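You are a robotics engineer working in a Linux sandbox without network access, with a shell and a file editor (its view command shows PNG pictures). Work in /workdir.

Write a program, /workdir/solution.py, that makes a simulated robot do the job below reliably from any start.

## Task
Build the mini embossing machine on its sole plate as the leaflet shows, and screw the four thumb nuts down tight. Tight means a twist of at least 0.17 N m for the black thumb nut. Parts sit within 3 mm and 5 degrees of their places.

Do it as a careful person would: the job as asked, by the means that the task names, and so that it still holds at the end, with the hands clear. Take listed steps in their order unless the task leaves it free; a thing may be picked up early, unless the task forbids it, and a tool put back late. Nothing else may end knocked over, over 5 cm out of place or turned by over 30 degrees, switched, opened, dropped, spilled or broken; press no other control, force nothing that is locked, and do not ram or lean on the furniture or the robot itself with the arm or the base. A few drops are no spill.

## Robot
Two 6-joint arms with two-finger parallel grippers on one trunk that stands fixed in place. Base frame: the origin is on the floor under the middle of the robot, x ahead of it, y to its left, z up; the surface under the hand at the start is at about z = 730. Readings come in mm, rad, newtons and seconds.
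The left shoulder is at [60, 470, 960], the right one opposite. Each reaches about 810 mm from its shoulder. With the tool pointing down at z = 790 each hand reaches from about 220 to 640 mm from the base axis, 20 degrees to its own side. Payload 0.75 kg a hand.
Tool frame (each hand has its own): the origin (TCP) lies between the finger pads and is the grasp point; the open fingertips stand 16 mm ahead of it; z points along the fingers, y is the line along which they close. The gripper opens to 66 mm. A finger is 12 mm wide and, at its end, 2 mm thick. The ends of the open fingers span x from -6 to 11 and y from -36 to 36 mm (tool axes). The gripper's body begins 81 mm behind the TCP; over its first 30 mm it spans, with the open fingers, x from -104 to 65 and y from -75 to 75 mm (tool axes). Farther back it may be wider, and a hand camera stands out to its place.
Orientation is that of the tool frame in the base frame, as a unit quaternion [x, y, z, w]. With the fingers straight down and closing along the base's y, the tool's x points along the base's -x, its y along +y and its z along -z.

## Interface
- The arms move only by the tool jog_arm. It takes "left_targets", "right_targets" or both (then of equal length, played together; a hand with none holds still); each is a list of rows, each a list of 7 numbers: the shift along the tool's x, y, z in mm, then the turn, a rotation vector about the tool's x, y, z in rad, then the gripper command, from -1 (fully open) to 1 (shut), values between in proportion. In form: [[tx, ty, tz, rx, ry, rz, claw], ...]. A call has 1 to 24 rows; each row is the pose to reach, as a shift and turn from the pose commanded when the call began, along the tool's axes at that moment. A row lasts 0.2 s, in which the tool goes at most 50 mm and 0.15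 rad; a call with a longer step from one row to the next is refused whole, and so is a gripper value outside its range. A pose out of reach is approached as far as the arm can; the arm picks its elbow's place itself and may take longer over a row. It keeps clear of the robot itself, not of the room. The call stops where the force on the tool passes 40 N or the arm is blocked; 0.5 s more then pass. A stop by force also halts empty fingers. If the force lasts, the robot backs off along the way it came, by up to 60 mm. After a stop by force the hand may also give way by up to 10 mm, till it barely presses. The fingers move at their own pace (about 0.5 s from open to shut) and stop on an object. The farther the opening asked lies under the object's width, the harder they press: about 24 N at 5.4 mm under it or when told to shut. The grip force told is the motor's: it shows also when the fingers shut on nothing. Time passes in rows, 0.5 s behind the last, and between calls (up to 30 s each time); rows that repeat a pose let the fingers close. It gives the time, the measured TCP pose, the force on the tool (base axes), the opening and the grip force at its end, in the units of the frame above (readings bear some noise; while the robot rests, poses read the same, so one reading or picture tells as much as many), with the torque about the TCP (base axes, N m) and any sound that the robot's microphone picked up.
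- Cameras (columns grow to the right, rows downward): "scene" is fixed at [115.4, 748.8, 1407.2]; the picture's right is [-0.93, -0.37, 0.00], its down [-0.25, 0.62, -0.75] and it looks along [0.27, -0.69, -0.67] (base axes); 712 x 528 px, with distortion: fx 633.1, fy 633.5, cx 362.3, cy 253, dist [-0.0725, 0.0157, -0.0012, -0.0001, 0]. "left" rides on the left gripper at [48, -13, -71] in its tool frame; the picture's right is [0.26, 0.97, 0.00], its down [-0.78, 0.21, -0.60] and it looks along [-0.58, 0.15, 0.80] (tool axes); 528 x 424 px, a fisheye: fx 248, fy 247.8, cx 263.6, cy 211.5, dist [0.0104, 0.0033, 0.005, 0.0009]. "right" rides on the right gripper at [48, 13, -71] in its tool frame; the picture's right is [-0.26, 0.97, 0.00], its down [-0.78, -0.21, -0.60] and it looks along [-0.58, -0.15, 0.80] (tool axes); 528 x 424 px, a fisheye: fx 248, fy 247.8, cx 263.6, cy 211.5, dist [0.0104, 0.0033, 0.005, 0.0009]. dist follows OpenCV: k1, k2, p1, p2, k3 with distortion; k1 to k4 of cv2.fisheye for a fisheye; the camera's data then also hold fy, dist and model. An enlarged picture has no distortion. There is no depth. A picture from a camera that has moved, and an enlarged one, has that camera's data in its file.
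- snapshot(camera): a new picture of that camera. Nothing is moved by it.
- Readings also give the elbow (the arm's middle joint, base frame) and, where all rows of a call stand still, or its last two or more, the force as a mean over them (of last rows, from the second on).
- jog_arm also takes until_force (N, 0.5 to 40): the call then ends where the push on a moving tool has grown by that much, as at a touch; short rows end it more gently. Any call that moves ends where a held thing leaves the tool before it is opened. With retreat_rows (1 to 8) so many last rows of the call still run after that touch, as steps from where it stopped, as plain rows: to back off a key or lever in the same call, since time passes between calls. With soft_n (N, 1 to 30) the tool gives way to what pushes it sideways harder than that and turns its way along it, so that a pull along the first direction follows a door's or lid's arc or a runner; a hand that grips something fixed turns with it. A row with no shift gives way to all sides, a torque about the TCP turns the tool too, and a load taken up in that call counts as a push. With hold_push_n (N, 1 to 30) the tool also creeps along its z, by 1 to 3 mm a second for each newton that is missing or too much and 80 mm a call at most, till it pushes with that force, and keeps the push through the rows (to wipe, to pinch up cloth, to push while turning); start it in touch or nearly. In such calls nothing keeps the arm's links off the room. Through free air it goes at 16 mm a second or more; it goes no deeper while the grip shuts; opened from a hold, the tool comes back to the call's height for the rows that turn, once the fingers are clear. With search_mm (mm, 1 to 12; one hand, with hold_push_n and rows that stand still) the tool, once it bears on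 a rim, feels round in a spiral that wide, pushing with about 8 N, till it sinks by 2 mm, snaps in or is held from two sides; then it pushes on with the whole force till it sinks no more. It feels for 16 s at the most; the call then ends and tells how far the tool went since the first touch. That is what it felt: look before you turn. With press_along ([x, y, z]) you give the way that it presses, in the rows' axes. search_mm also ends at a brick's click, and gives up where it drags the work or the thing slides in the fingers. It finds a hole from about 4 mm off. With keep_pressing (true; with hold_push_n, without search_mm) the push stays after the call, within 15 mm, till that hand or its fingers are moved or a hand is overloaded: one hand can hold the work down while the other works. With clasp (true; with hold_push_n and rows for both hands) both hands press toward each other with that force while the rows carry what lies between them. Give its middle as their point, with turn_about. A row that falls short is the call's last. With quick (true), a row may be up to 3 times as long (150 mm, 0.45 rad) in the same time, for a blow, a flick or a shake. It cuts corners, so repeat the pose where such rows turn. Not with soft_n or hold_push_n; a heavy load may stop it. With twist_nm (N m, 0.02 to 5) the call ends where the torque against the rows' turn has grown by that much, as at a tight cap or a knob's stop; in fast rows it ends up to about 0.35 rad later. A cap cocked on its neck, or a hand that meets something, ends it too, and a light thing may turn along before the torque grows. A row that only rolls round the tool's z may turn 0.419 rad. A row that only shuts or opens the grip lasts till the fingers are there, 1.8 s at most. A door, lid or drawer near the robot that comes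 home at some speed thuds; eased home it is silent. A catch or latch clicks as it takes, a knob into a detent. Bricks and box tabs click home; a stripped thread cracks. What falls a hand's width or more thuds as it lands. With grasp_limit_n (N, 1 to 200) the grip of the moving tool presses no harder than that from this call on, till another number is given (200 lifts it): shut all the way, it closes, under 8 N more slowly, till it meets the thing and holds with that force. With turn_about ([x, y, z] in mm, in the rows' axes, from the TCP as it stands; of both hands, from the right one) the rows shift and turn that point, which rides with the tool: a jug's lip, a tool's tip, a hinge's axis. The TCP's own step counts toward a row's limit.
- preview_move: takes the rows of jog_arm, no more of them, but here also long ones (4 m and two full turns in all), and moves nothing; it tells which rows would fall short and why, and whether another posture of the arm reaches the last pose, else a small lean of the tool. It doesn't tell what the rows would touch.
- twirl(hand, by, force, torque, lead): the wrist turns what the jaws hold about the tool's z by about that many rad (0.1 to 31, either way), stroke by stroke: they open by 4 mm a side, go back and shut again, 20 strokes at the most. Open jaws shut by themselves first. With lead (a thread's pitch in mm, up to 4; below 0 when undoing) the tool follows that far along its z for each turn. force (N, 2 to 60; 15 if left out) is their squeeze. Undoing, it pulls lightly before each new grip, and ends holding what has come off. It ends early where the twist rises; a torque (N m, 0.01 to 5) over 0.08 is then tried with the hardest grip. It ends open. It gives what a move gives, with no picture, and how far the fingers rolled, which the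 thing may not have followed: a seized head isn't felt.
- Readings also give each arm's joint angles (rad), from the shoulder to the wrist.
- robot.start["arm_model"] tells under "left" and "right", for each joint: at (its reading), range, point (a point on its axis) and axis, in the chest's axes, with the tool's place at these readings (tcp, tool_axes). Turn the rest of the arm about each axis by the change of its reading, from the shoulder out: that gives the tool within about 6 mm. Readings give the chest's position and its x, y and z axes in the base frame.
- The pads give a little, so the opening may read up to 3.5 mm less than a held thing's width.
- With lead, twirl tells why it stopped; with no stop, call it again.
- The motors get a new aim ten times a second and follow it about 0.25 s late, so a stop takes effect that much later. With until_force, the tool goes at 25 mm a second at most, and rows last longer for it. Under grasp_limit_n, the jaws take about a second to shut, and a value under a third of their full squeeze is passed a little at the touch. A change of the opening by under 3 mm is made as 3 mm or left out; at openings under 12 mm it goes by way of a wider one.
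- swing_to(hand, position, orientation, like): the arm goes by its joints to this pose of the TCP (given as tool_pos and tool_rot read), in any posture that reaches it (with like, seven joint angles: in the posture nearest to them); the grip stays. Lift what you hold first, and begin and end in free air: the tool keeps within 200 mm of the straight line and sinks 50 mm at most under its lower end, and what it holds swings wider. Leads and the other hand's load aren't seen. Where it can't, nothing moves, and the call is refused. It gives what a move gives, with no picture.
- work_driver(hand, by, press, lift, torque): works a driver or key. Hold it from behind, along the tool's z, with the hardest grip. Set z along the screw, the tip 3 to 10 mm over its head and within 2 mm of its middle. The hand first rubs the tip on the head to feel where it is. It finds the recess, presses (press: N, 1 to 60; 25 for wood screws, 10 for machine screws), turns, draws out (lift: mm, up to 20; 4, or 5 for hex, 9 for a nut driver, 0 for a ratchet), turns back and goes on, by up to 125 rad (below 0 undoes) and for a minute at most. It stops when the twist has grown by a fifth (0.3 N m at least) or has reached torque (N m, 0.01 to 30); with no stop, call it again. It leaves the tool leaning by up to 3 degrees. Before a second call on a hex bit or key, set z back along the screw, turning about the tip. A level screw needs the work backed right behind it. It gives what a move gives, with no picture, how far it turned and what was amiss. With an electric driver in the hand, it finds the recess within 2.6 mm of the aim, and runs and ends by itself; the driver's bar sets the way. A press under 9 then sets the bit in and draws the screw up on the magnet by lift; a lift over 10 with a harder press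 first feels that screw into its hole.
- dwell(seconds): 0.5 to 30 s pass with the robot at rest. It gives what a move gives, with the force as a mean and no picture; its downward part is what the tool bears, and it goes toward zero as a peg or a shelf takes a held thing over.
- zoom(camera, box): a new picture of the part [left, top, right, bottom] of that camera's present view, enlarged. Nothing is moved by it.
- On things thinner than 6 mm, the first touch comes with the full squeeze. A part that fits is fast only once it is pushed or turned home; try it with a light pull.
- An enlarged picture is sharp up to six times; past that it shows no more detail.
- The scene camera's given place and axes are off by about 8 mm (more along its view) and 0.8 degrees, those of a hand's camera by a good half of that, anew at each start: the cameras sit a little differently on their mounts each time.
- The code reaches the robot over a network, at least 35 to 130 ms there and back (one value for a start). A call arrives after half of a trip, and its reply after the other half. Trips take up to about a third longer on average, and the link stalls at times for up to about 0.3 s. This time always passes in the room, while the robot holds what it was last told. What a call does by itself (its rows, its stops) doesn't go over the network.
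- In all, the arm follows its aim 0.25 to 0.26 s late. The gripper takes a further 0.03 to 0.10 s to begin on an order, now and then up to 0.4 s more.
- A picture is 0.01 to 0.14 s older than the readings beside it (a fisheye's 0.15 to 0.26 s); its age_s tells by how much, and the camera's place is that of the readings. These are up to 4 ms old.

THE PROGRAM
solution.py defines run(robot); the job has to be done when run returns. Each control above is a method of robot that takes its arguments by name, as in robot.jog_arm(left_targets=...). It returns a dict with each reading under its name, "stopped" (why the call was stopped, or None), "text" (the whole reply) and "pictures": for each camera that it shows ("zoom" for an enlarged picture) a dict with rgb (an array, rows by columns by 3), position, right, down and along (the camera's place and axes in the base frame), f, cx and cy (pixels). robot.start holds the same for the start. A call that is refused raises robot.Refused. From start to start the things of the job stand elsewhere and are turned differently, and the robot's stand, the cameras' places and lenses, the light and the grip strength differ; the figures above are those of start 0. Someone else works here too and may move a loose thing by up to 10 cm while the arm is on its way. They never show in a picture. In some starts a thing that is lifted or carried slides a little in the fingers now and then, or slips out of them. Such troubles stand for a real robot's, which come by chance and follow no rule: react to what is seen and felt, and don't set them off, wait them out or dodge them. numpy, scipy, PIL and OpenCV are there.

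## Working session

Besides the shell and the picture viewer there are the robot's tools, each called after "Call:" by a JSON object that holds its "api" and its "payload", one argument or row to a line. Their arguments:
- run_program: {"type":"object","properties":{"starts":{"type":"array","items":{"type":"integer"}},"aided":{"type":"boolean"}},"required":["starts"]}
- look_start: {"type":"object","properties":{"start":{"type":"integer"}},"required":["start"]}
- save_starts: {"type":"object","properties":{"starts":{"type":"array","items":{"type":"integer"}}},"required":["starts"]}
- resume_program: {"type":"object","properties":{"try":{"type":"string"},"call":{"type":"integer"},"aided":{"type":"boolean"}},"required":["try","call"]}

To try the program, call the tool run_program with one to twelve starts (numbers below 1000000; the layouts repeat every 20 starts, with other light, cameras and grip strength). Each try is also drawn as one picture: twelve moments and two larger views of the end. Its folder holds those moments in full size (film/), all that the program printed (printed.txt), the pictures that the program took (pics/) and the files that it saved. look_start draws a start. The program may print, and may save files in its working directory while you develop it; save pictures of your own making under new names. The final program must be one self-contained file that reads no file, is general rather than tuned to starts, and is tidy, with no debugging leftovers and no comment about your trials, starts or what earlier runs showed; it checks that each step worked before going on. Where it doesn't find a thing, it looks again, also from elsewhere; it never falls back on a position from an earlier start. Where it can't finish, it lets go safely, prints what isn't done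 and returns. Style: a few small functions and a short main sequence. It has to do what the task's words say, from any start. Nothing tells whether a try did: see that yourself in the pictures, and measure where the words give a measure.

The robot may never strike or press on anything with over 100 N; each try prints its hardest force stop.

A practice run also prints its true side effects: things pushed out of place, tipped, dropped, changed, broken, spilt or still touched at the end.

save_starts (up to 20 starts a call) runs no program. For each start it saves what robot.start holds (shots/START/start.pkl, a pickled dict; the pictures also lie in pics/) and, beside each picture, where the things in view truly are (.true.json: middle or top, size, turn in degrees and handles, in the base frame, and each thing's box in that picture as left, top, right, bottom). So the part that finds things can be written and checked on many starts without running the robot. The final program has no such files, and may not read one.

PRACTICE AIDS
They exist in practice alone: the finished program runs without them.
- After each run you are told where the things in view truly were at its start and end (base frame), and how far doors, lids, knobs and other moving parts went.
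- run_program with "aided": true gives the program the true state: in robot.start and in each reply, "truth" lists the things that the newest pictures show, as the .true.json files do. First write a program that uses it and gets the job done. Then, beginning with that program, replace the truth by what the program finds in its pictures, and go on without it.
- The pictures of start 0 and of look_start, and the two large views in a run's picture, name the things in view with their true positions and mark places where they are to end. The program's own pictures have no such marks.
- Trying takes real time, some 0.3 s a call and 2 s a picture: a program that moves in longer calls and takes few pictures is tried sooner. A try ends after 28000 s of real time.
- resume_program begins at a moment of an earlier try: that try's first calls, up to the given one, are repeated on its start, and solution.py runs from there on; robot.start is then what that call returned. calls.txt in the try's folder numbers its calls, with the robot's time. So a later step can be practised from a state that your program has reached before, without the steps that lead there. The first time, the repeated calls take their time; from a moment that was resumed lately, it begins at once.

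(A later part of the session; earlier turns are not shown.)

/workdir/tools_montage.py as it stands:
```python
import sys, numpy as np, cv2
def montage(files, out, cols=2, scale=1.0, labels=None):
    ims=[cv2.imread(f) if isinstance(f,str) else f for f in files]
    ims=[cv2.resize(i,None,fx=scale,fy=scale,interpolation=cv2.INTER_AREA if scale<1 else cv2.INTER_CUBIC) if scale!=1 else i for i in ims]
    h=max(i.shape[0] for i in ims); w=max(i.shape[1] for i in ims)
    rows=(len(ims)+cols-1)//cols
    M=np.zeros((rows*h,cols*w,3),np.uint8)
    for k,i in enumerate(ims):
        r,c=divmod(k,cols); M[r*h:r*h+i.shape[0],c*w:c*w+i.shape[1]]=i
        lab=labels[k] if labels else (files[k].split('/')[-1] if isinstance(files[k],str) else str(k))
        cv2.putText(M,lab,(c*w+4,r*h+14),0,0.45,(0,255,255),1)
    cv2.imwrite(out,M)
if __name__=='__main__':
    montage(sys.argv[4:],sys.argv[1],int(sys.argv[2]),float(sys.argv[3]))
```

View /workdir/tmp/m1.png

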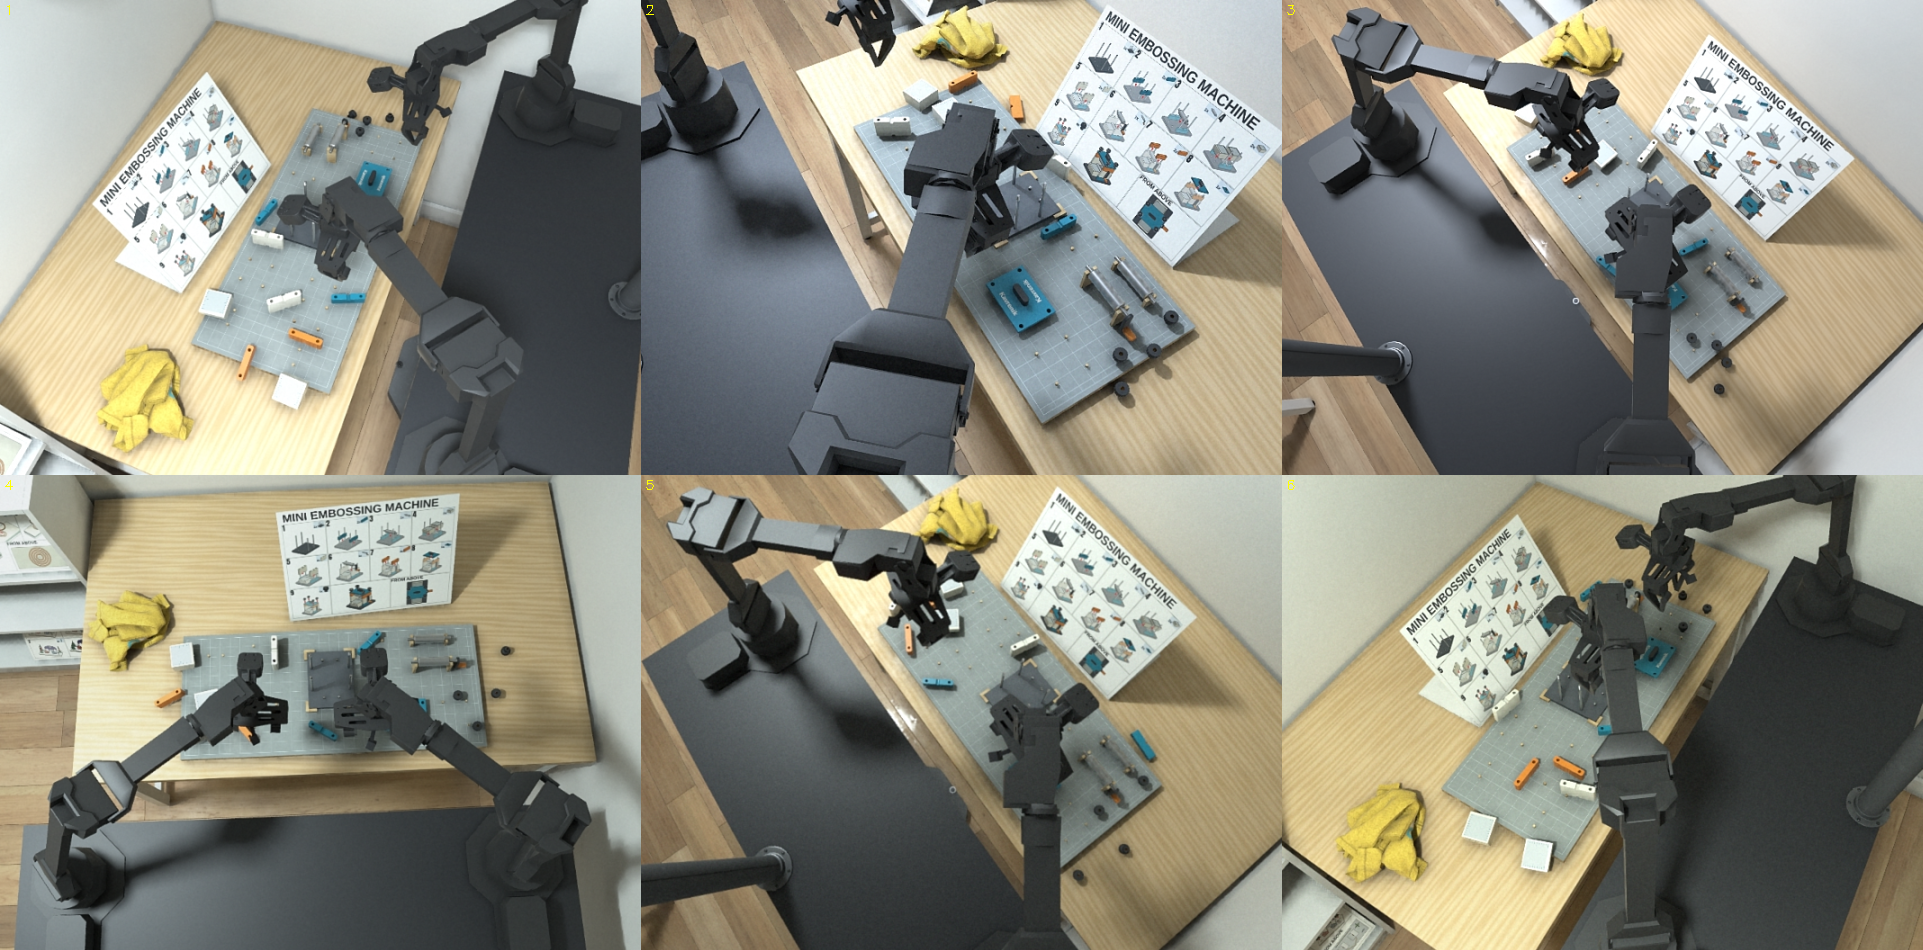

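```bash
cd /workdir; python3 - <<'EOF'
import pickle,cv2,json
for s in range(20):
    th={}
    for c in ('scene','left','right'):
        for t in json.load(open(f'shots/{s}/pics/000_{c}.true.json'))['things']:
            th[(t['name'],tuple(t['centre']))]=t
    print('--',s,len(th))
    line=''
    for k,t in sorted(th.items()):
        nm={'teal bearing block':'T','cream bearing block':'C','orange bearing block':'O','plain steel roller':'R1','roller with crank':'R2','cream feed bed':'B','teal machine hood':'H','black thumb nut':'N','sole plate':'P'}.get(t['name'],t['name'])
        line+=f"{nm}({t['centre'][0]:.0f},{t['centre'][1]:.0f},{t['centre'][2]:.0f};{t['yaw']:.0f}"+(f" t{t['tilt']}" if t['tilt'] else '')+") "
    print(line)
EOF
```

```text
-- 0 16
N(338,-349,757;78) N(342,-401,740;149) N(394,-214,757;-91) N(410,-397,740;100) C(379,214,768;155) C(515,108,768;-50) B(372,404,754;86 t19) B(537,308,762;-135) O(409,311,759;-7) O(530,201,759;-26) R1(506,-245,769;-90 t9) R2(435,-261,780;-90) P(415,5,802;-90) T(291,74,757;-5) T(495,-109,757;16) H(315,-170,768;-90) 
-- 1 16
N(439,-412,740;173 t180) N(490,-360,757;96) N(495,-315,757;-13) N(541,-382,742;155 t90) C(492,221,768;-51) C(590,85,768;96) B(407,397,753;-3 t28) B(631,280,762;7) embossing machine board(490,5,764;-90) O(418,283,759;89) O(516,375,756;-1 t23) R1(606,-245,769;-90 t9) R2(535,-261,780;-90) T(364,160,757;112) T(627,9,757;166) H(415,-170,768;-90) 
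-- 2 16
N(471,-385,740;115) N(498,-341,757;176) N(550,-364,757;-74) N(615,-333,757;158) C(399,308,768;61) C(639,50,768;-167) B(499,373,762;16) B(526,285,762;-87) embossing machine board(490,5,764;-90) O(605,365,759;96) O(678,248,737;-1 t90) R1(606,-245,769;-90 t9) R2(535,-261,780;-90) T(388,131,757;-18) T(560,-80,757;-91) H(415,-170,768;-90) 
-- 3 16
N(327,-479,740;-41 t180) N(347,-350,757;-153) N(378,-444,740;76) N(382,-398,757;-151) C(337,239,768;-98) C(558,74,768;106) B(389,375,745;22) B(465,143,762;-174) O(380,145,759;-90) O(467,273,759;160) R1(556,-295,769;-90 t9) R2(485,-311,780;-90) P(465,-45,802;-90) T(298,-103,757;12) T(493,-188,757;78) H(365,-220,768;-90) 
-- 4 16
N(378,-442,757;-170) N(457,-403,757;107) N(463,-502,740;-50) N(577,-544,740;134 t180) C(386,213,768;26) C(585,40,768;-90) B(464,204,762;-79) B(588,270,762;-173) embossing machine board(490,-95,764;-90) O(397,121,759;-51) O(484,303,752;21 t16) R1(606,-345,769;-90 t9) R2(535,-361,780;-90) T(384,-71,757;147) T(604,-196,757;43) H(415,-270,768;-90) 
-- 5 16
N(310,-401,740;104) N(432,-423,740;52 t180) N(436,-318,757;-156) N(563,-329,757;-54) C(367,403,751;120) C(548,101,768;-100) B(433,271,762;147) B(503,359,762;-104) O(326,291,759;150) O(435,368,759;-7) R1(556,-245,769;-90 t9) R2(485,-261,780;-90) P(465,5,802;-90) T(319,152,757;-131) T(630,-267,737;179 t90) H(365,-170,768;-90) 
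-- 6 16
N(322,-396,740;-170) N(344,-293,757;135) N(401,-412,740;-91 t180) N(539,-357,757;-170) C(332,234,768;106) C(591,134,768;-11) B(328,393,757;110 t20) B(467,405,749;-165 t8) O(380,195,759;-90) O(452,254,759;178) R1(556,-245,769;-90 t9) R2(485,-261,780;-90) P(465,5,802;-90) T(344,58,757;-54) T(624,-298,740;167) H(365,-170,768;-90) 
-- 7 16
N(422,-401,740;21) N(422,-292,757;87) N(479,-401,740;-158) N(606,-352,757;-139) C(543,139,768;145) C(574,249,768;-117) B(387,339,762;173) B(563,351,762;55) embossing machine board(490,5,764;-90) O(469,361,759;30) O(641,307,759;-167) R1(606,-245,769;-90 t9) R2(535,-261,780;-90) T(364,159,757;19) T(676,-296,737;15 t90) H(415,-170,768;-90) 
-- 8 16
N(311,-423,757;-87) N(344,-485,740;-73) N(388,-308,757;111) N(400,-490,740;121) C(323,124,768;85) C(523,-9,768;-21) B(338,304,754;109 t21) B(454,210,762;-70) O(485,95,759;-90) O(533,233,759;162) R1(506,-345,769;-90 t9) R2(435,-361,780;-90) P(415,-95,802;-90) T(269,23,757;-9) T(477,-209,757;83) H(315,-270,768;-90) 
-- 9 16
N(458,-452,742;-28 t90) N(477,-267,757;130) N(509,-385,740;-131) N(596,-328,757;34) C(492,246,768;-142) C(540,115,768;41) B(398,330,762;-31) B(641,338,762;34) embossing machine board(490,5,764;-90) O(467,390,754;-161 t20) O(532,346,759;-79) R1(606,-245,769;-90 t9) R2(535,-261,780;-90) T(347,39,757;7) T(585,-130,757;-90) H(415,-170,768;-90) 
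-- 10 16
N(483,-335,757;149) N(485,-211,757;49) N(546,-382,740;-46) N(597,-338,757;-146) C(404,398,751;-98) C(620,-2,768;159) B(481,323,762;160) B(634,285,762;13) embossing machine board(490,5,764;-90) O(381,227,759;-129) O(585,195,759;-90) R1(606,-245,769;-90 t9) R2(535,-261,780;-90) T(366,287,757;107) T(576,-117,757;-90) H(415,-170,768;-90) 
-- 11 16
N(358,-334,757;-69) N(382,-379,740;-167) N(404,-325,757;-61) N(541,-335,757;-39) C(457,318,768;130) C(587,123,754;-28 t90) B(380,325,762;90) B(578,299,762;-35) O(401,405,751;-143 t16) O(522,225,759;-100) R1(556,-245,769;-90 t9) R2(485,-261,780;-90) P(465,5,802;-90) T(317,-61,757;-173) T(584,-65,757;-12) H(365,-170,768;-90) 
-- 12 16
N(313,-430,740;107) N(342,-361,757;-23) N(442,-352,757;10) N(448,-456,740;-144) C(481,303,768;75) C(579,31,768;-11) B(326,260,762;-52) B(589,245,762;153) O(422,147,759;37) O(506,191,759;-34) R1(556,-295,769;-90 t9) R2(485,-311,780;-90) P(465,-45,802;-90) T(335,101,757;94) T(624,-361,750;-57 t17) H(365,-220,768;-90) 
-- 13 16
N(383,-392,740;-34) N(449,-410,740;-65) N(473,-249,757;-5) N(487,-291,757;-108) C(542,129,768;167) C(666,353,763;-107 t21) B(381,395,755;78 t20) B(489,350,762;-19) embossing machine board(490,5,764;-90) O(465,229,759;-128) O(612,283,759;-30) R1(606,-245,769;-90 t9) R2(535,-261,780;-90) T(349,84,757;9) T(624,25,757;-156) H(415,-170,768;-90) 
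-- 14 16
N(386,-388,740;119) N(419,-347,757;88) N(482,-277,757;-123) N(635,-330,757;58) C(430,250,768;-90) C(629,154,768;9) B(475,357,762;-54) B(571,354,762;160) embossing machine board(490,5,764;-90) O(378,407,742;-92) O(544,230,759;74) R1(606,-245,769;-90 t9) R2(535,-261,780;-90) T(448,106,757;-95) T(597,-88,757;65) H(415,-170,768;-90) 
-- 15 16
N(309,-318,757;33) N(421,-425,742;74 t90) N(474,-382,740;87) N(531,-340,757;91) C(359,206,768;38) C(535,140,768;-90) B(421,393,754;0 t31) B(510,340,762;14) O(448,191,759;17) O(632,380,737;-137 t90) R1(556,-245,769;-90 t9) R2(485,-261,780;-90) P(465,5,802;-90) T(306,319,757;-22) T(491,-73,757;-93) H(365,-170,768;-90) 
-- 16 16
N(364,-347,757;-68) N(412,-424,740;117) N(523,-387,740;126) N(573,-379,740;-33) C(408,230,768;-126) C(585,140,768;-90) B(407,371,762;-70) B(570,336,762;143) embossing machine board(490,5,764;-90) O(504,290,759;176) O(675,322,742;171) R1(606,-245,769;-90 t9) R2(535,-261,780;-90) T(391,-10,757;31) T(569,-153,757;87) H(415,-170,768;-90) 
-- 17 16
N(295,-412,740;41 t180) N(376,-267,757;150) N(384,-387,740;35) N(493,-477,740;22 t180) C(368,226,768;95) C(556,114,768;14) B(328,362,762;-119) B(486,262,762;126) O(529,356,759;107) O(563,188,760;-102 t15) R1(556,-245,769;-90 t9) R2(485,-261,780;-90) P(465,5,802;-90) T(298,76,757;-10) T(504,-101,757;-39) H(365,-170,768;-90) 
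-- 18 16
N(358,-452,740;129) N(420,-443,740;-56) N(480,-440,740;170 t62) N(547,-440,740;55) C(531,323,768;-128) C(571,58,768;109) B(395,294,762;-94) B(553,242,762;-169) embossing machine board(490,-45,764;-90) O(433,163,759;83) O(608,163,759;50) R1(606,-295,769;-90 t9) R2(535,-311,780;-90) T(371,-98,757;99) T(612,-151,757;34) H(415,-220,768;-90) 
-- 19 16
N(359,-303,757;12) N(390,-352,757;-102) N(485,-225,757;-179) N(513,-385,740;151) C(445,283,768;-41) C(585,140,768;-90) B(517,393,757;137 t18) B(672,311,755;-60 t19) embossing machine board(490,5,764;-90) O(392,367,759;161) O(516,201,759;-19) R1(606,-245,769;-90 t9) R2(535,-261,780;-90) T(370,-18,757;-171) T(589,-97,757;139) H(415,-170,768;-90) 
```

View /workdir/tmp/m2.png

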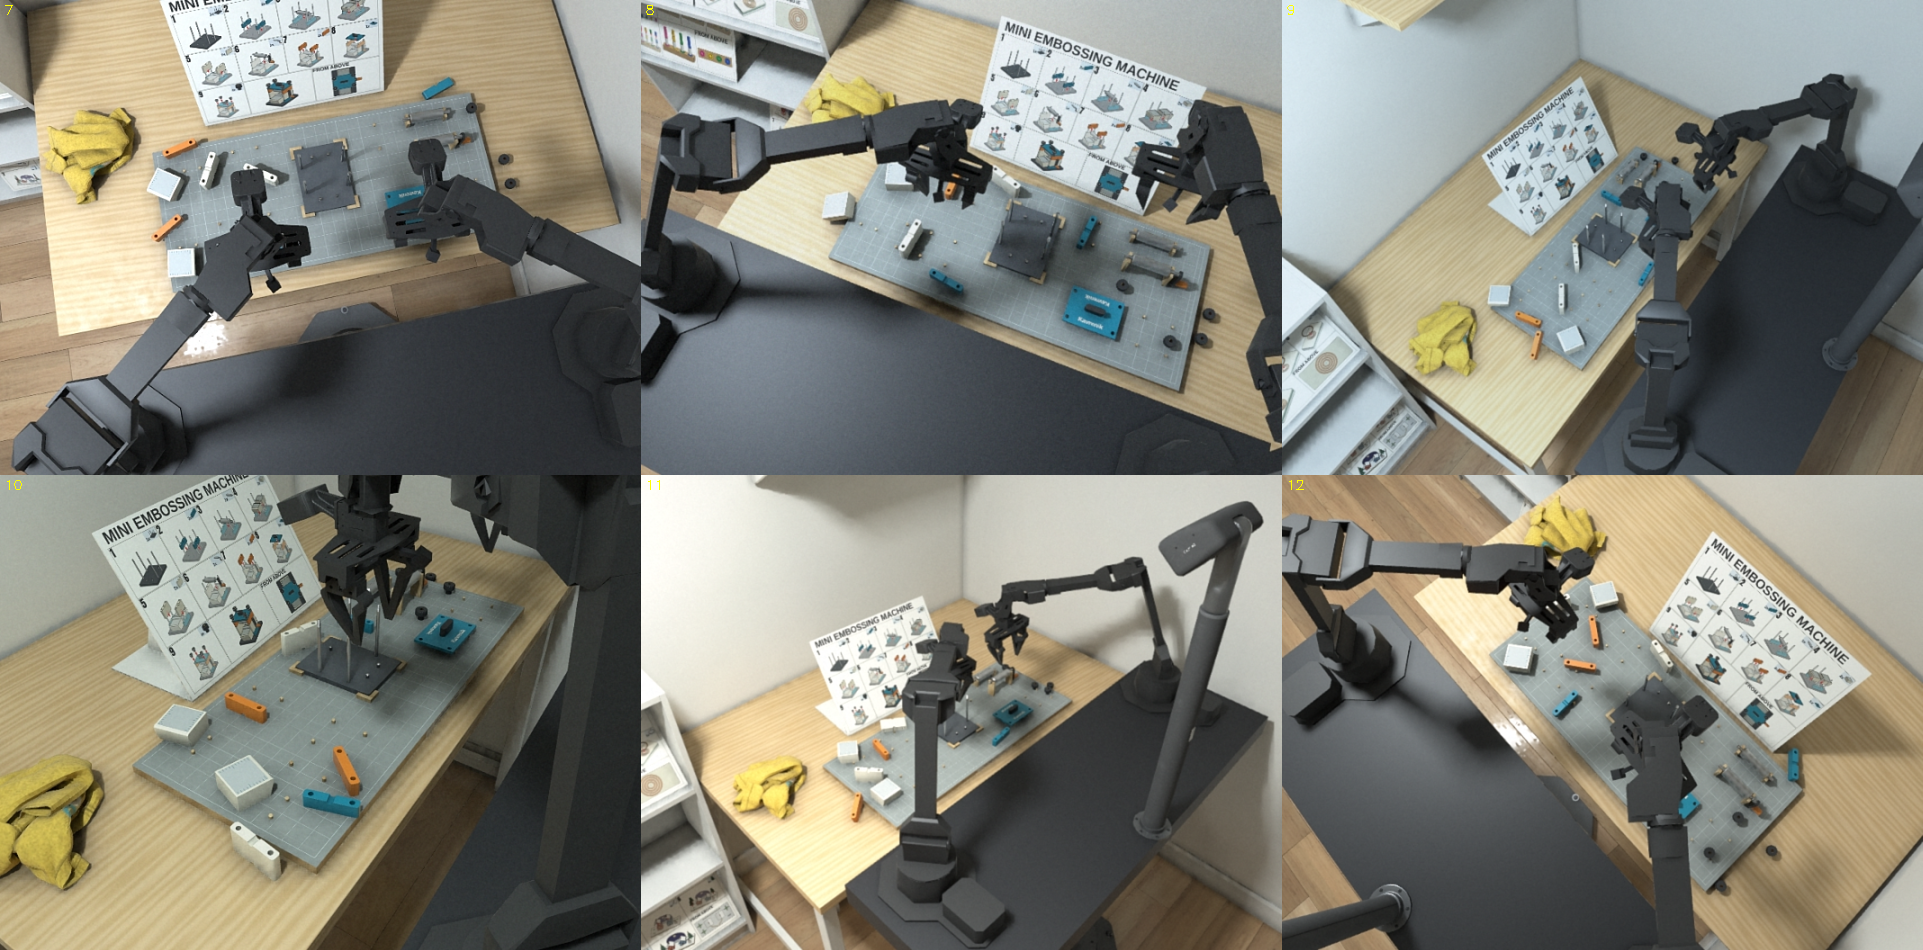

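```bash
cd /workdir; cat > solution.py <<'EOF'
import numpy as np, time, os, pickle
from scipy.spatial.transform import Rotation as Rot
def run(robot):
    print(os.getcwd(), os.listdir('.'), os.cpu_count())
    t=time.time()
    for j in range(3):
        for i in range(2):
            x0=305+i*100; y0=55+j*36
            robot.zoom(camera='scene',box=[x0,y0-14,x0+112,y0+60])
    print('zoom time',(time.time()-t)/6)
    def show(r,tag):
        print(tag,r['time_s'],r['right_tool_pos'],r['right_tool_rot'],r['right_wrist_force'],r['right_width'],r['stopped'],list(r['pictures']) if 'pictures' in r else None, round(time.time()-t,1))
    show(robot.start,'start')
    r=robot.jog_arm(right_targets=[[0,0,0,0,0,0,-1]]); show(r,'still'); print(r['text']); print(list(r))
    for k in range(8):
        r=robot.jog_arm(right_targets=[[1,0,0,0,0,0,-1]]); show(r,'x+1')
    for k in range(8):
        r=robot.jog_arm(right_targets=[[-1,0,0,0,0,0,-1]]); show(r,'x-1')
    for k in range(6):
        r=robot.jog_arm(right_targets=[[0,0,2,0,0,0,-1]]); show(r,'z+2')
    for k in range(6):
        r=robot.jog_arm(right_targets=[[0,0,-2,0,0,0,-1]]); show(r,'z-2')
    r=robot.dwell(seconds=2); show(r,'dwell')
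    r=robot.preview_move(right_targets=[[0,0,100,0,0,0,-1],[-600,0,100,0,0,0,-1]]); print(r)
    r=robot.snapshot(camera='right'); print({k:v for k,v in r.items() if k!='pictures'})
EOF
```

```text
(no output)
```

Call:
{"api": "run_program", "payload": {
  "starts": [4]
}}

```text
start 4: the program ran to its end; ended at 26 s after 38 calls; force stops 0; side effects: none; picture: runs/003_start4/film.png
truly, at the start (base frame, mm): teal bearing block middle [384.0, -71.0, 757.0], turned 147.0 degrees; teal bearing block middle [604.0, -196.0, 757.0], turned 43.0 degrees; cream bearing block middle [585.0, 40.0, 768.0], turned -90.0 degrees; cream bearing block middle [386.0, 213.0, 768.0], turned 26.0 degrees; orange bearing block middle [397.0, 121.0, 759.0], turned -51.0 degrees; orange bearing block middle [484.0, 303.0, 752.0], turned 21.0 degrees; plain steel roller middle [606.0, -345.0, 769.0], turned -90.0 degrees; roller with crank middle [535.0, -361.0, 780.0], turned -90.0 degrees; cream feed bed middle [588.0, 270.0, 762.0], turned -173.0 degrees; cream feed bed middle [464.0, 204.0, 762.0], turned -79.0 degrees; teal machine hood middle [415.0, -270.0, 768.0], turned -90.0 degrees; black thumb nut middle [577.0, -544.0, 740.0], turned 134.0 degrees; black thumb nut middle [457.0, -403.0, 757.0], turned 107.0 degrees; black thumb nut middle [378.0, -442.0, 757.0], turned -170.0 degrees; black thumb nut middle [463.0, -502.0, 740.0], turned -50.0 degrees; embossing machine board middle [490.0, -95.0, 764.0], turned -90.0 degrees
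truly, at the end (base frame, mm): teal bearing block middle [384.0, -71.0, 757.0], turned 147.0 degrees; teal bearing block middle [604.0, -196.0, 757.0], turned 43.0 degrees; cream bearing block middle [585.0, 40.0, 768.0], turned -90.0 degrees; cream bearing block middle [386.0, 213.0, 768.0], turned 26.0 degrees; orange bearing block middle [397.0, 121.0, 759.0], turned -51.0 degrees; orange bearing block middle [484.0, 303.0, 752.0], turned 21.0 degrees; plain steel roller middle [606.0, -345.0, 769.0], turned -90.0 degrees; roller with crank middle [535.0, -361.0, 780.0], turned -90.0 degrees; cream feed bed middle [588.0, 270.0, 762.0], turned -173.0 degrees; cream feed bed middle [464.0, 204.0, 762.0], turned -79.0 degrees; teal machine hood middle [415.0, -270.0, 768.0], turned -90.0 degrees; black thumb nut middle [577.0, -544.0, 740.0], turned 134.0 degrees; black thumb nut middle [457.0, -403.0, 757.0], turned 107.0 degrees; black thumb nut middle [378.0, -442.0, 757.0], turned -170.0 degrees; black thumb nut middle [463.0, -502.0, 740.0], turned -50.0 degrees; embossing machine board middle [490.0, -95.0, 764.0], turned -90.0 degrees
.1, 1053.8] [-0.001, 1.0, -0.009, -0.008] [7.4, 7.5, 3.4] 66.0 None [] 6.5
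x-1 8.3 [306.5, -168.2, 1053.7] [-0.001, 1.0, -0.009, -0.008] [7.7, 7.5, 2.3] 66.0 None [] 6.9
x-1 9.1 [306.5, -168.2, 1053.7] [-0.001, 1.0, -0.009, -0.008] [1.5, 1.8, -0.6] 66.0 None [] 7.4
x-1 9.9 [306.5, -168.2, 1053.9] [-0.001, 1.0, -0.009, -0.008] [-0.8, 0.0, -2.4] 66.0 None [] 7.8
x-1 10.7 [306.7, -168.2, 1054.1] [-0.001, 1.0, -0.009, -0.008] [-2.7, -2.7, -5.7] 66.0 None [] 8.3
x-1 11.4 [307.6, -168.1, 1055.3] [-0.001, 1.0, -0.007, -0.006] [-4.7, -4.2, -6.7] 66.0 None [] 8.9
x-1 12.2 [307.7, -168.1, 1055.5] [-0.001, 1.0, -0.007, -0.006] [-4.6, -4.5, -5.7] 66.0 None [] 9.4
x-1 13.0 [309.4, -168.5, 1056.9] [-0.001, 1.0, -0.005, -0.005] [-6.2, -6.5, -7.4] 66.0 None [] 9.9
x-1 13.7 [310.2, -168.3, 1057.6] [-0.001, 1.0, -0.004, -0.004] [-3.5, -3.8, -3.1] 66.0 None [] 10.5
z+2 14.5 [310.6, -168.3, 1057.7] [-0.001, 1.0, -0.004, -0.004] [0.1, 2.0, 2.1] 66.0 None [] 11.0
z+2 15.3 [311.3, -168.0, 1057.0] [0.0, 1.0, -0.002, -0.003] [2.8, 4.6, 5.6] 66.0 None [] 11.5
z+2 16.1 [311.3, -167.9, 1055.5] [0.0, 1.0, -0.002, -0.003] [3.0, 3.9, 5.7] 66.0 None [] 12.0
z+2 16.9 [311.4, -167.9, 1053.5] [0.0, 1.0, -0.002, -0.003] [2.7, 3.7, 5.6] 66.0 None [] 12.7
z+2 17.6 [311.3, -168.3, 1050.0] [-0.001, 1.0, -0.003, -0.003] [4.1, 5.6, 5.3] 66.0 None [] 13.2
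z+2 18.4 [311.5, -167.9, 1049.4] [0.0, 1.0, -0.002, -0.003] [3.6, 5.0, 5.1] 66.0 None [] 13.6
z-2 19.2 [311.6, -167.9, 1049.2] [-0.001, 1.0, -0.002, -0.003] [0.4, 2.3, 1.7] 66.0 None [] 14.0
z-2 19.9 [310.9, -168.8, 1049.3] [0.0, 1.0, -0.003, -0.004] [-4.7, -4.8, -5.7] 66.0 None [] 14.6
z-2 20.7 [310.9, -168.9, 1051.2] [0.0, 1.0, -0.004, -0.004] [-5.2, -7.0, -7.6] 66.0 None [] 15.1
z-2 21.5 [310.6, -169.1, 1053.6] [0.0, 1.0, -0.004, -0.005] [-5.6, -6.8, -7.5] 66.0 None [] 15.6
z-2 22.3 [310.9, -169.0, 1055.3] [0.0, 1.0, -0.004, -0.005] [-4.7, -5.9, -7.2] 66.0 None [] 16.3
z-2 23.1 [311.1, -168.8, 1058.4] [0.0, 1.0, -0.003, -0.003] [-6.9, -7.7, -6.9] 66.0 None [] 16.7
dwell 25.6 [311.3, -168.6, 1058.9] [0.0, 1.0, -0.003, -0.003] [-3.2, -4.1, -4.3] 66.0 None [] 18.0
{'stopped': None, 'text': 'right hand would fall short: row 2 (row 2: the arm is stretched; short by 364.0 mm and 0.0 rad; no clear posture reaches the last pose from here)', 'right hand would fall short': 'row 2 (row 2: the arm is stretched; short by 364.0 mm and 0.0 rad; no clear posture reaches the last pose from here)', 'pictures': {}}
{'stopped': None, 'text': 'taken', 'taken': ''}
```

```bash
cd /workdir; d=$(ls -d runs/* | tail -1); cat $d/printed.txt | cut -c1-900; head -20 $d/calls.txt; python3 tools_montage.py tmp/m.png 2 1 $d/pics/00[1-6]_zoom.png
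```

```text
/workdir/runs/003_start4 ['.link', 'solution.py', 'printed.txt', 'pics'] 2
zoom time 0.3873925606409709
start 0.0 [311.9, -168.5, 1058.8] [0.0, 1.0, -0.004, -0.004] [-0.9, 0.2, -0.1] 66.0 None ['scene', 'right', 'left'] 2.3
still 1.3 [311.9, -168.4, 1058.8] [0.0, 1.0, -0.004, -0.004] [0.0, -0.8, -0.4] 66.0 None [] 2.8
time_s: 1.3
left_tool_pos: [348.0, 63.6, 959.9]
left_tool_rot: [0.001, 1.0, 0.006, -0.003]
left_wrist_force: [1.8, -1.0, 1.3]
left_mean force: [0.9, -1.42, 0.74]
left_moment: [0.0, 0.1, 0.02]
left_width: 66.0
left_grasp_force: 0.1
left_joint angles: [0.955, 0.529, 0.0, 1.141, 0.0, 1.487, 0.951]
left_elbow: [176.9, 304.9, 1188.9]
right_tool_pos: [311.9, -168.4, 1058.8]
right_tool_rot: [0.0, 1.0, -0.004, -0.004]
right_wrist_force: [0.0, -0.8, -0.4]
right_mean force: [-1.08, -0.07, -0.42]
right_moment: [-0.07, -0.06, 0.0]
right_width: 66.0
right_grasp_force: 0.0
right_joint angles: [0.874, 0.12, 0.0, 1.426, 0.002, 1.607, 0.873]
right_elbow: [120.8, -397.0, 1250.9]
right joints allow a turn about the tool's z of: [2.094, -3.84]
chest position: [0.0, -0.2, 959.9]
chest axes: [[1.0, 0.0, 0.0], [0.0, 1.0, 0.0], [0.0, 0.0, 1.0]]
['stopped', 'text', 'time_s', 'left_tool_pos', 'left_tool_rot', 'left_wrist_force', 'left_mean force', 'left_moment', 'left_width', 'left_grasp_force', 'left_joint angles', 'left_elbow', 'right_tool_pos', 'right_tool_rot', 'right_wrist_force', 'right_mean force', 'right_moment', 'right_width', 'right_grasp_force', 'right_joint angles', 'right_elbow', "right joints allow a turn about the tool's z of", 'chest position', 'chest axes', 'pictures']
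x+1 2.1 [311.9, -168.4, 1058.8] [0.0, 1.0, -0.004, -0.004] [1.1, 3.0, 1.8] 66.0 None [] 3.2
x+1 2.9 [310.8, -169.3, 1056.6] [0.0, 1.0, -0.006, -0.005] [5.9, 6.5, 5.2] 66.0 None [] 3.7
x+1 3.6 [310.3, -169.0, 1056.3] [0.0, 1.0, -0.006, -0.005] [7.1, 7.6, 5.1] 66.0 None [] 4.1
x+1 4.4 [309.8, -168.7, 1056.2] [-0.001, 1.0, -0.006, -0.005] [8.0, 7.9, 4.9] 66.0 None [] 4.5
x+1 5.2 [308.4, -169.3, 1054.0] [-0.001, 1.0, -0.009, -0.008] [8.4, 9.9, 5.4] 66.0 None [] 5.0
x+1 6.0 [307.3, -168.6, 1054.1] [-0.001, 1.0, -0.009, -0.008] [6.8, 6.9, 1.8] 66.0 None [] 5.6
x+1 6.8 [307.2, -168.6, 1054.1] [-0.001, 1.0, -0.009, -0.008] [6.5, 6.4, 2.4] 66.0 None [] 6.0
x+1 7.5 [306.7, -168.1, 1053.8] [-0.001, 1.0, -0.009, -0.008] [7.4, 7.5, 3.4] 66.0 None [] 6.5
x-1 8.3 [306.5, -168.2, 1053.7] [-0.001, 1.0, -0.009, -0.008] [7.7, 7.5, 2.3] 66.0 None [] 6.9
x-1 9.1 [306.5, -168.2, 1053.7] [-0.001, 1.0, -0.009, -0.008] [1.5, 1.8, -0.6] 66.0 None [] 7.4
x-1 9.9 [306.5, -168.2, 1053.9] [-0.001, 1.0, -0.009, -0.008] [-0.8, 0.0, -2.4] 66.0 None [] 7.8
x-1 10.7 [306.7, -168.2, 1054.1] [-0.001, 1.0, -0.009, -0.008] [-2.7, -2.7, -5.7] 66.0 None [] 8.3
x-1 11.4 [307.6, -168.1, 1055.3] [-0.001, 1.0, -0.007, -0.006] [-4.7, -4.2, -6.7] 66.0 None [] 8.9
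x-1 12.2 [307.7, -168.1, 1055.5] [-0.001, 1.0, -0.007, -0.006] [-4.6, -4.5, -5.7] 66.0 None [] 9.4
x-1 13.0 [309.4, -168.5, 1056.9] [-0.001, 1.0, -0.005, -0.005] [-6.2, -6.5, -7.4] 66.0 None [] 9.9
x-1 13.7 [310.2, -168.3, 1057.6] [-0.001, 1.0, -0.004, -0.004] [-3.5, -3.8, -3.1] 66.0 None [] 10.5
z+2 14.5 [310.6, -168.3, 1057.7] [-0.001, 1.0, -0.004, -0.004] [0.1, 2.0, 2.1] 66.0 None [] 11.0
z+2 15.3 [311.3, -168.0, 1057.0] [0.0, 1.0, -0.002, -0.003] [2.8, 4.6, 5.6] 66.0 None [] 11.5
z+2 16.1 [311.3, -167.9, 1055.5] [0.0, 1.0, -0.002, -0.003] [3.0, 3.9, 5.7] 66.0 None [] 12.0
z+2 16.9 [311.4, -167.9, 1053.5] [0.0, 1.0, -0.002, -0.003] [2.7, 3.7, 5.6] 66.0 None [] 12.7
z+2 17.6 [311.3, -168.3, 1050.0] [-0.001, 1.0, -0.003, -0.003] [4.1, 5.6, 5.3] 66.0 None [] 13.2
z+2 18.4 [311.5, -167.9, 1049.4] [0.0, 1.0, -0.002, -0.003] [3.6, 5.0, 5.1] 66.0 None [] 13.6
z-2 19.2 [311.6, -167.9, 1049.2] [-0.001, 1.0, -0.002, -0.003] [0.4, 2.3, 1.7] 66.0 None [] 14.0
z-2 19.9 [310.9, -168.8, 1049.3] [0.0, 1.0, -0.003, -0.004] [-4.7, -4.8, -5.7] 66.0 None [] 14.6
z-2 20.7 [310.9, -168.9, 1051.2] [0.0, 1.0, -0.004, -0.004] [-5.2, -7.0, -7.6] 66.0 None [] 15.1
z-2 21.5 [310.6, -169.1, 1053.6] [0.0, 1.0, -0.004, -0.005] [-5.6, -6.8, -7.5] 66.0 None [] 15.6
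z-2 22.3 [310.9, -169.0, 1055.3] [0.0, 1.0, -0.004, -0.005] [-4.7, -5.9, -7.2] 66.0 None [] 16.3
z-2 23.1 [311.1, -168.8, 1058.4] [0.0, 1.0, -0.003, -0.003] [-6.9, -7.7, -6.9] 66.0 None [] 16.7
dwell 25.6 [311.3, -168.6, 1058.9] [0.0, 1.0, -0.003, -0.003] [-3.2, -4.1, -4.3] 66.0 None [] 18.0
{'stopped': None, 'text': 'right hand would fall short: row 2 (row 2: the arm is stretched; short by 364.0 mm and 0.0 rad; no clear posture reaches the last pose from here)', 'right hand would fall short': 'row 2 (row 2: the arm is stretched; short by 364.0 mm and 0.0 rad; no clear posture reaches the last pose from here)', 'pictures': {}}
{'stopped': None, 'text': 'taken', 'taken': ''}
1 0.1 s zoom
2 0.2 s zoom
3 0.2 s zoom
4 0.3 s zoom
5 0.4 s zoom
6 0.5 s zoom
7 1.3 s jog_arm
8 2.1 s jog_arm
9 2.9 s jog_arm
10 3.6 s jog_arm
11 4.4 s jog_arm
12 5.2 s jog_arm
13 6.0 s jog_arm
14 6.8 s jog_arm
15 7.5 s jog_arm
16 8.3 s jog_arm
17 9.1 s jog_arm
18 9.9 s jog_arm
19 10.7 s jog_arm
20 11.4 s jog_arm
```

View /workdir/tmp/m.png

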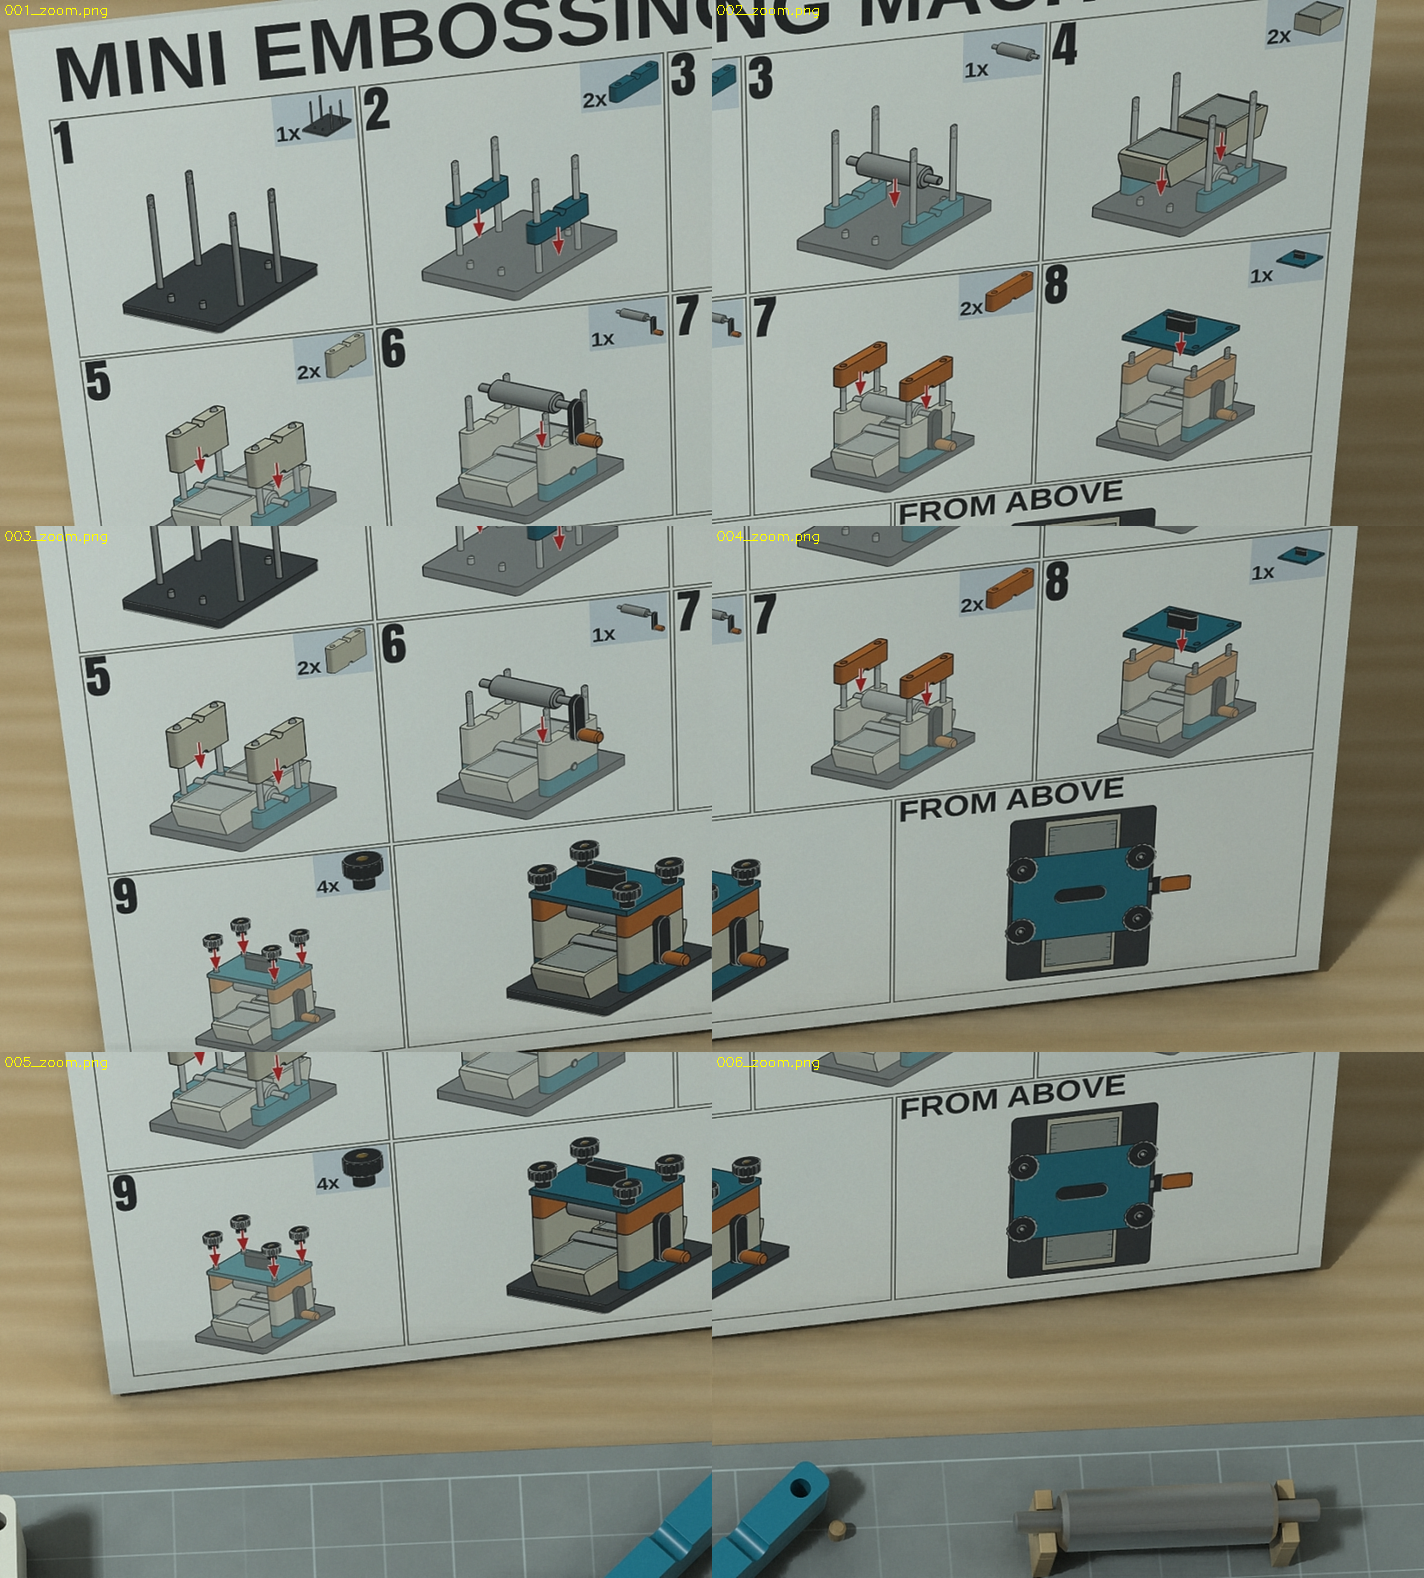

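```bash
cd /workdir; python3 - <<'EOF'
import pickle,cv2,json
from tools_montage import montage
ims=[];lab=[]
for s in range(20):
    d=pickle.load(open(f'shots/{s}/start.pkl','rb'))
    ims.append(d['pictures']['left']['rgb'][:330,:,::-1].copy());lab.append(str(s))
montage(ims,'tmp/m1.png',4,0.9,lab)
EOF
```

```text
(no output)
```

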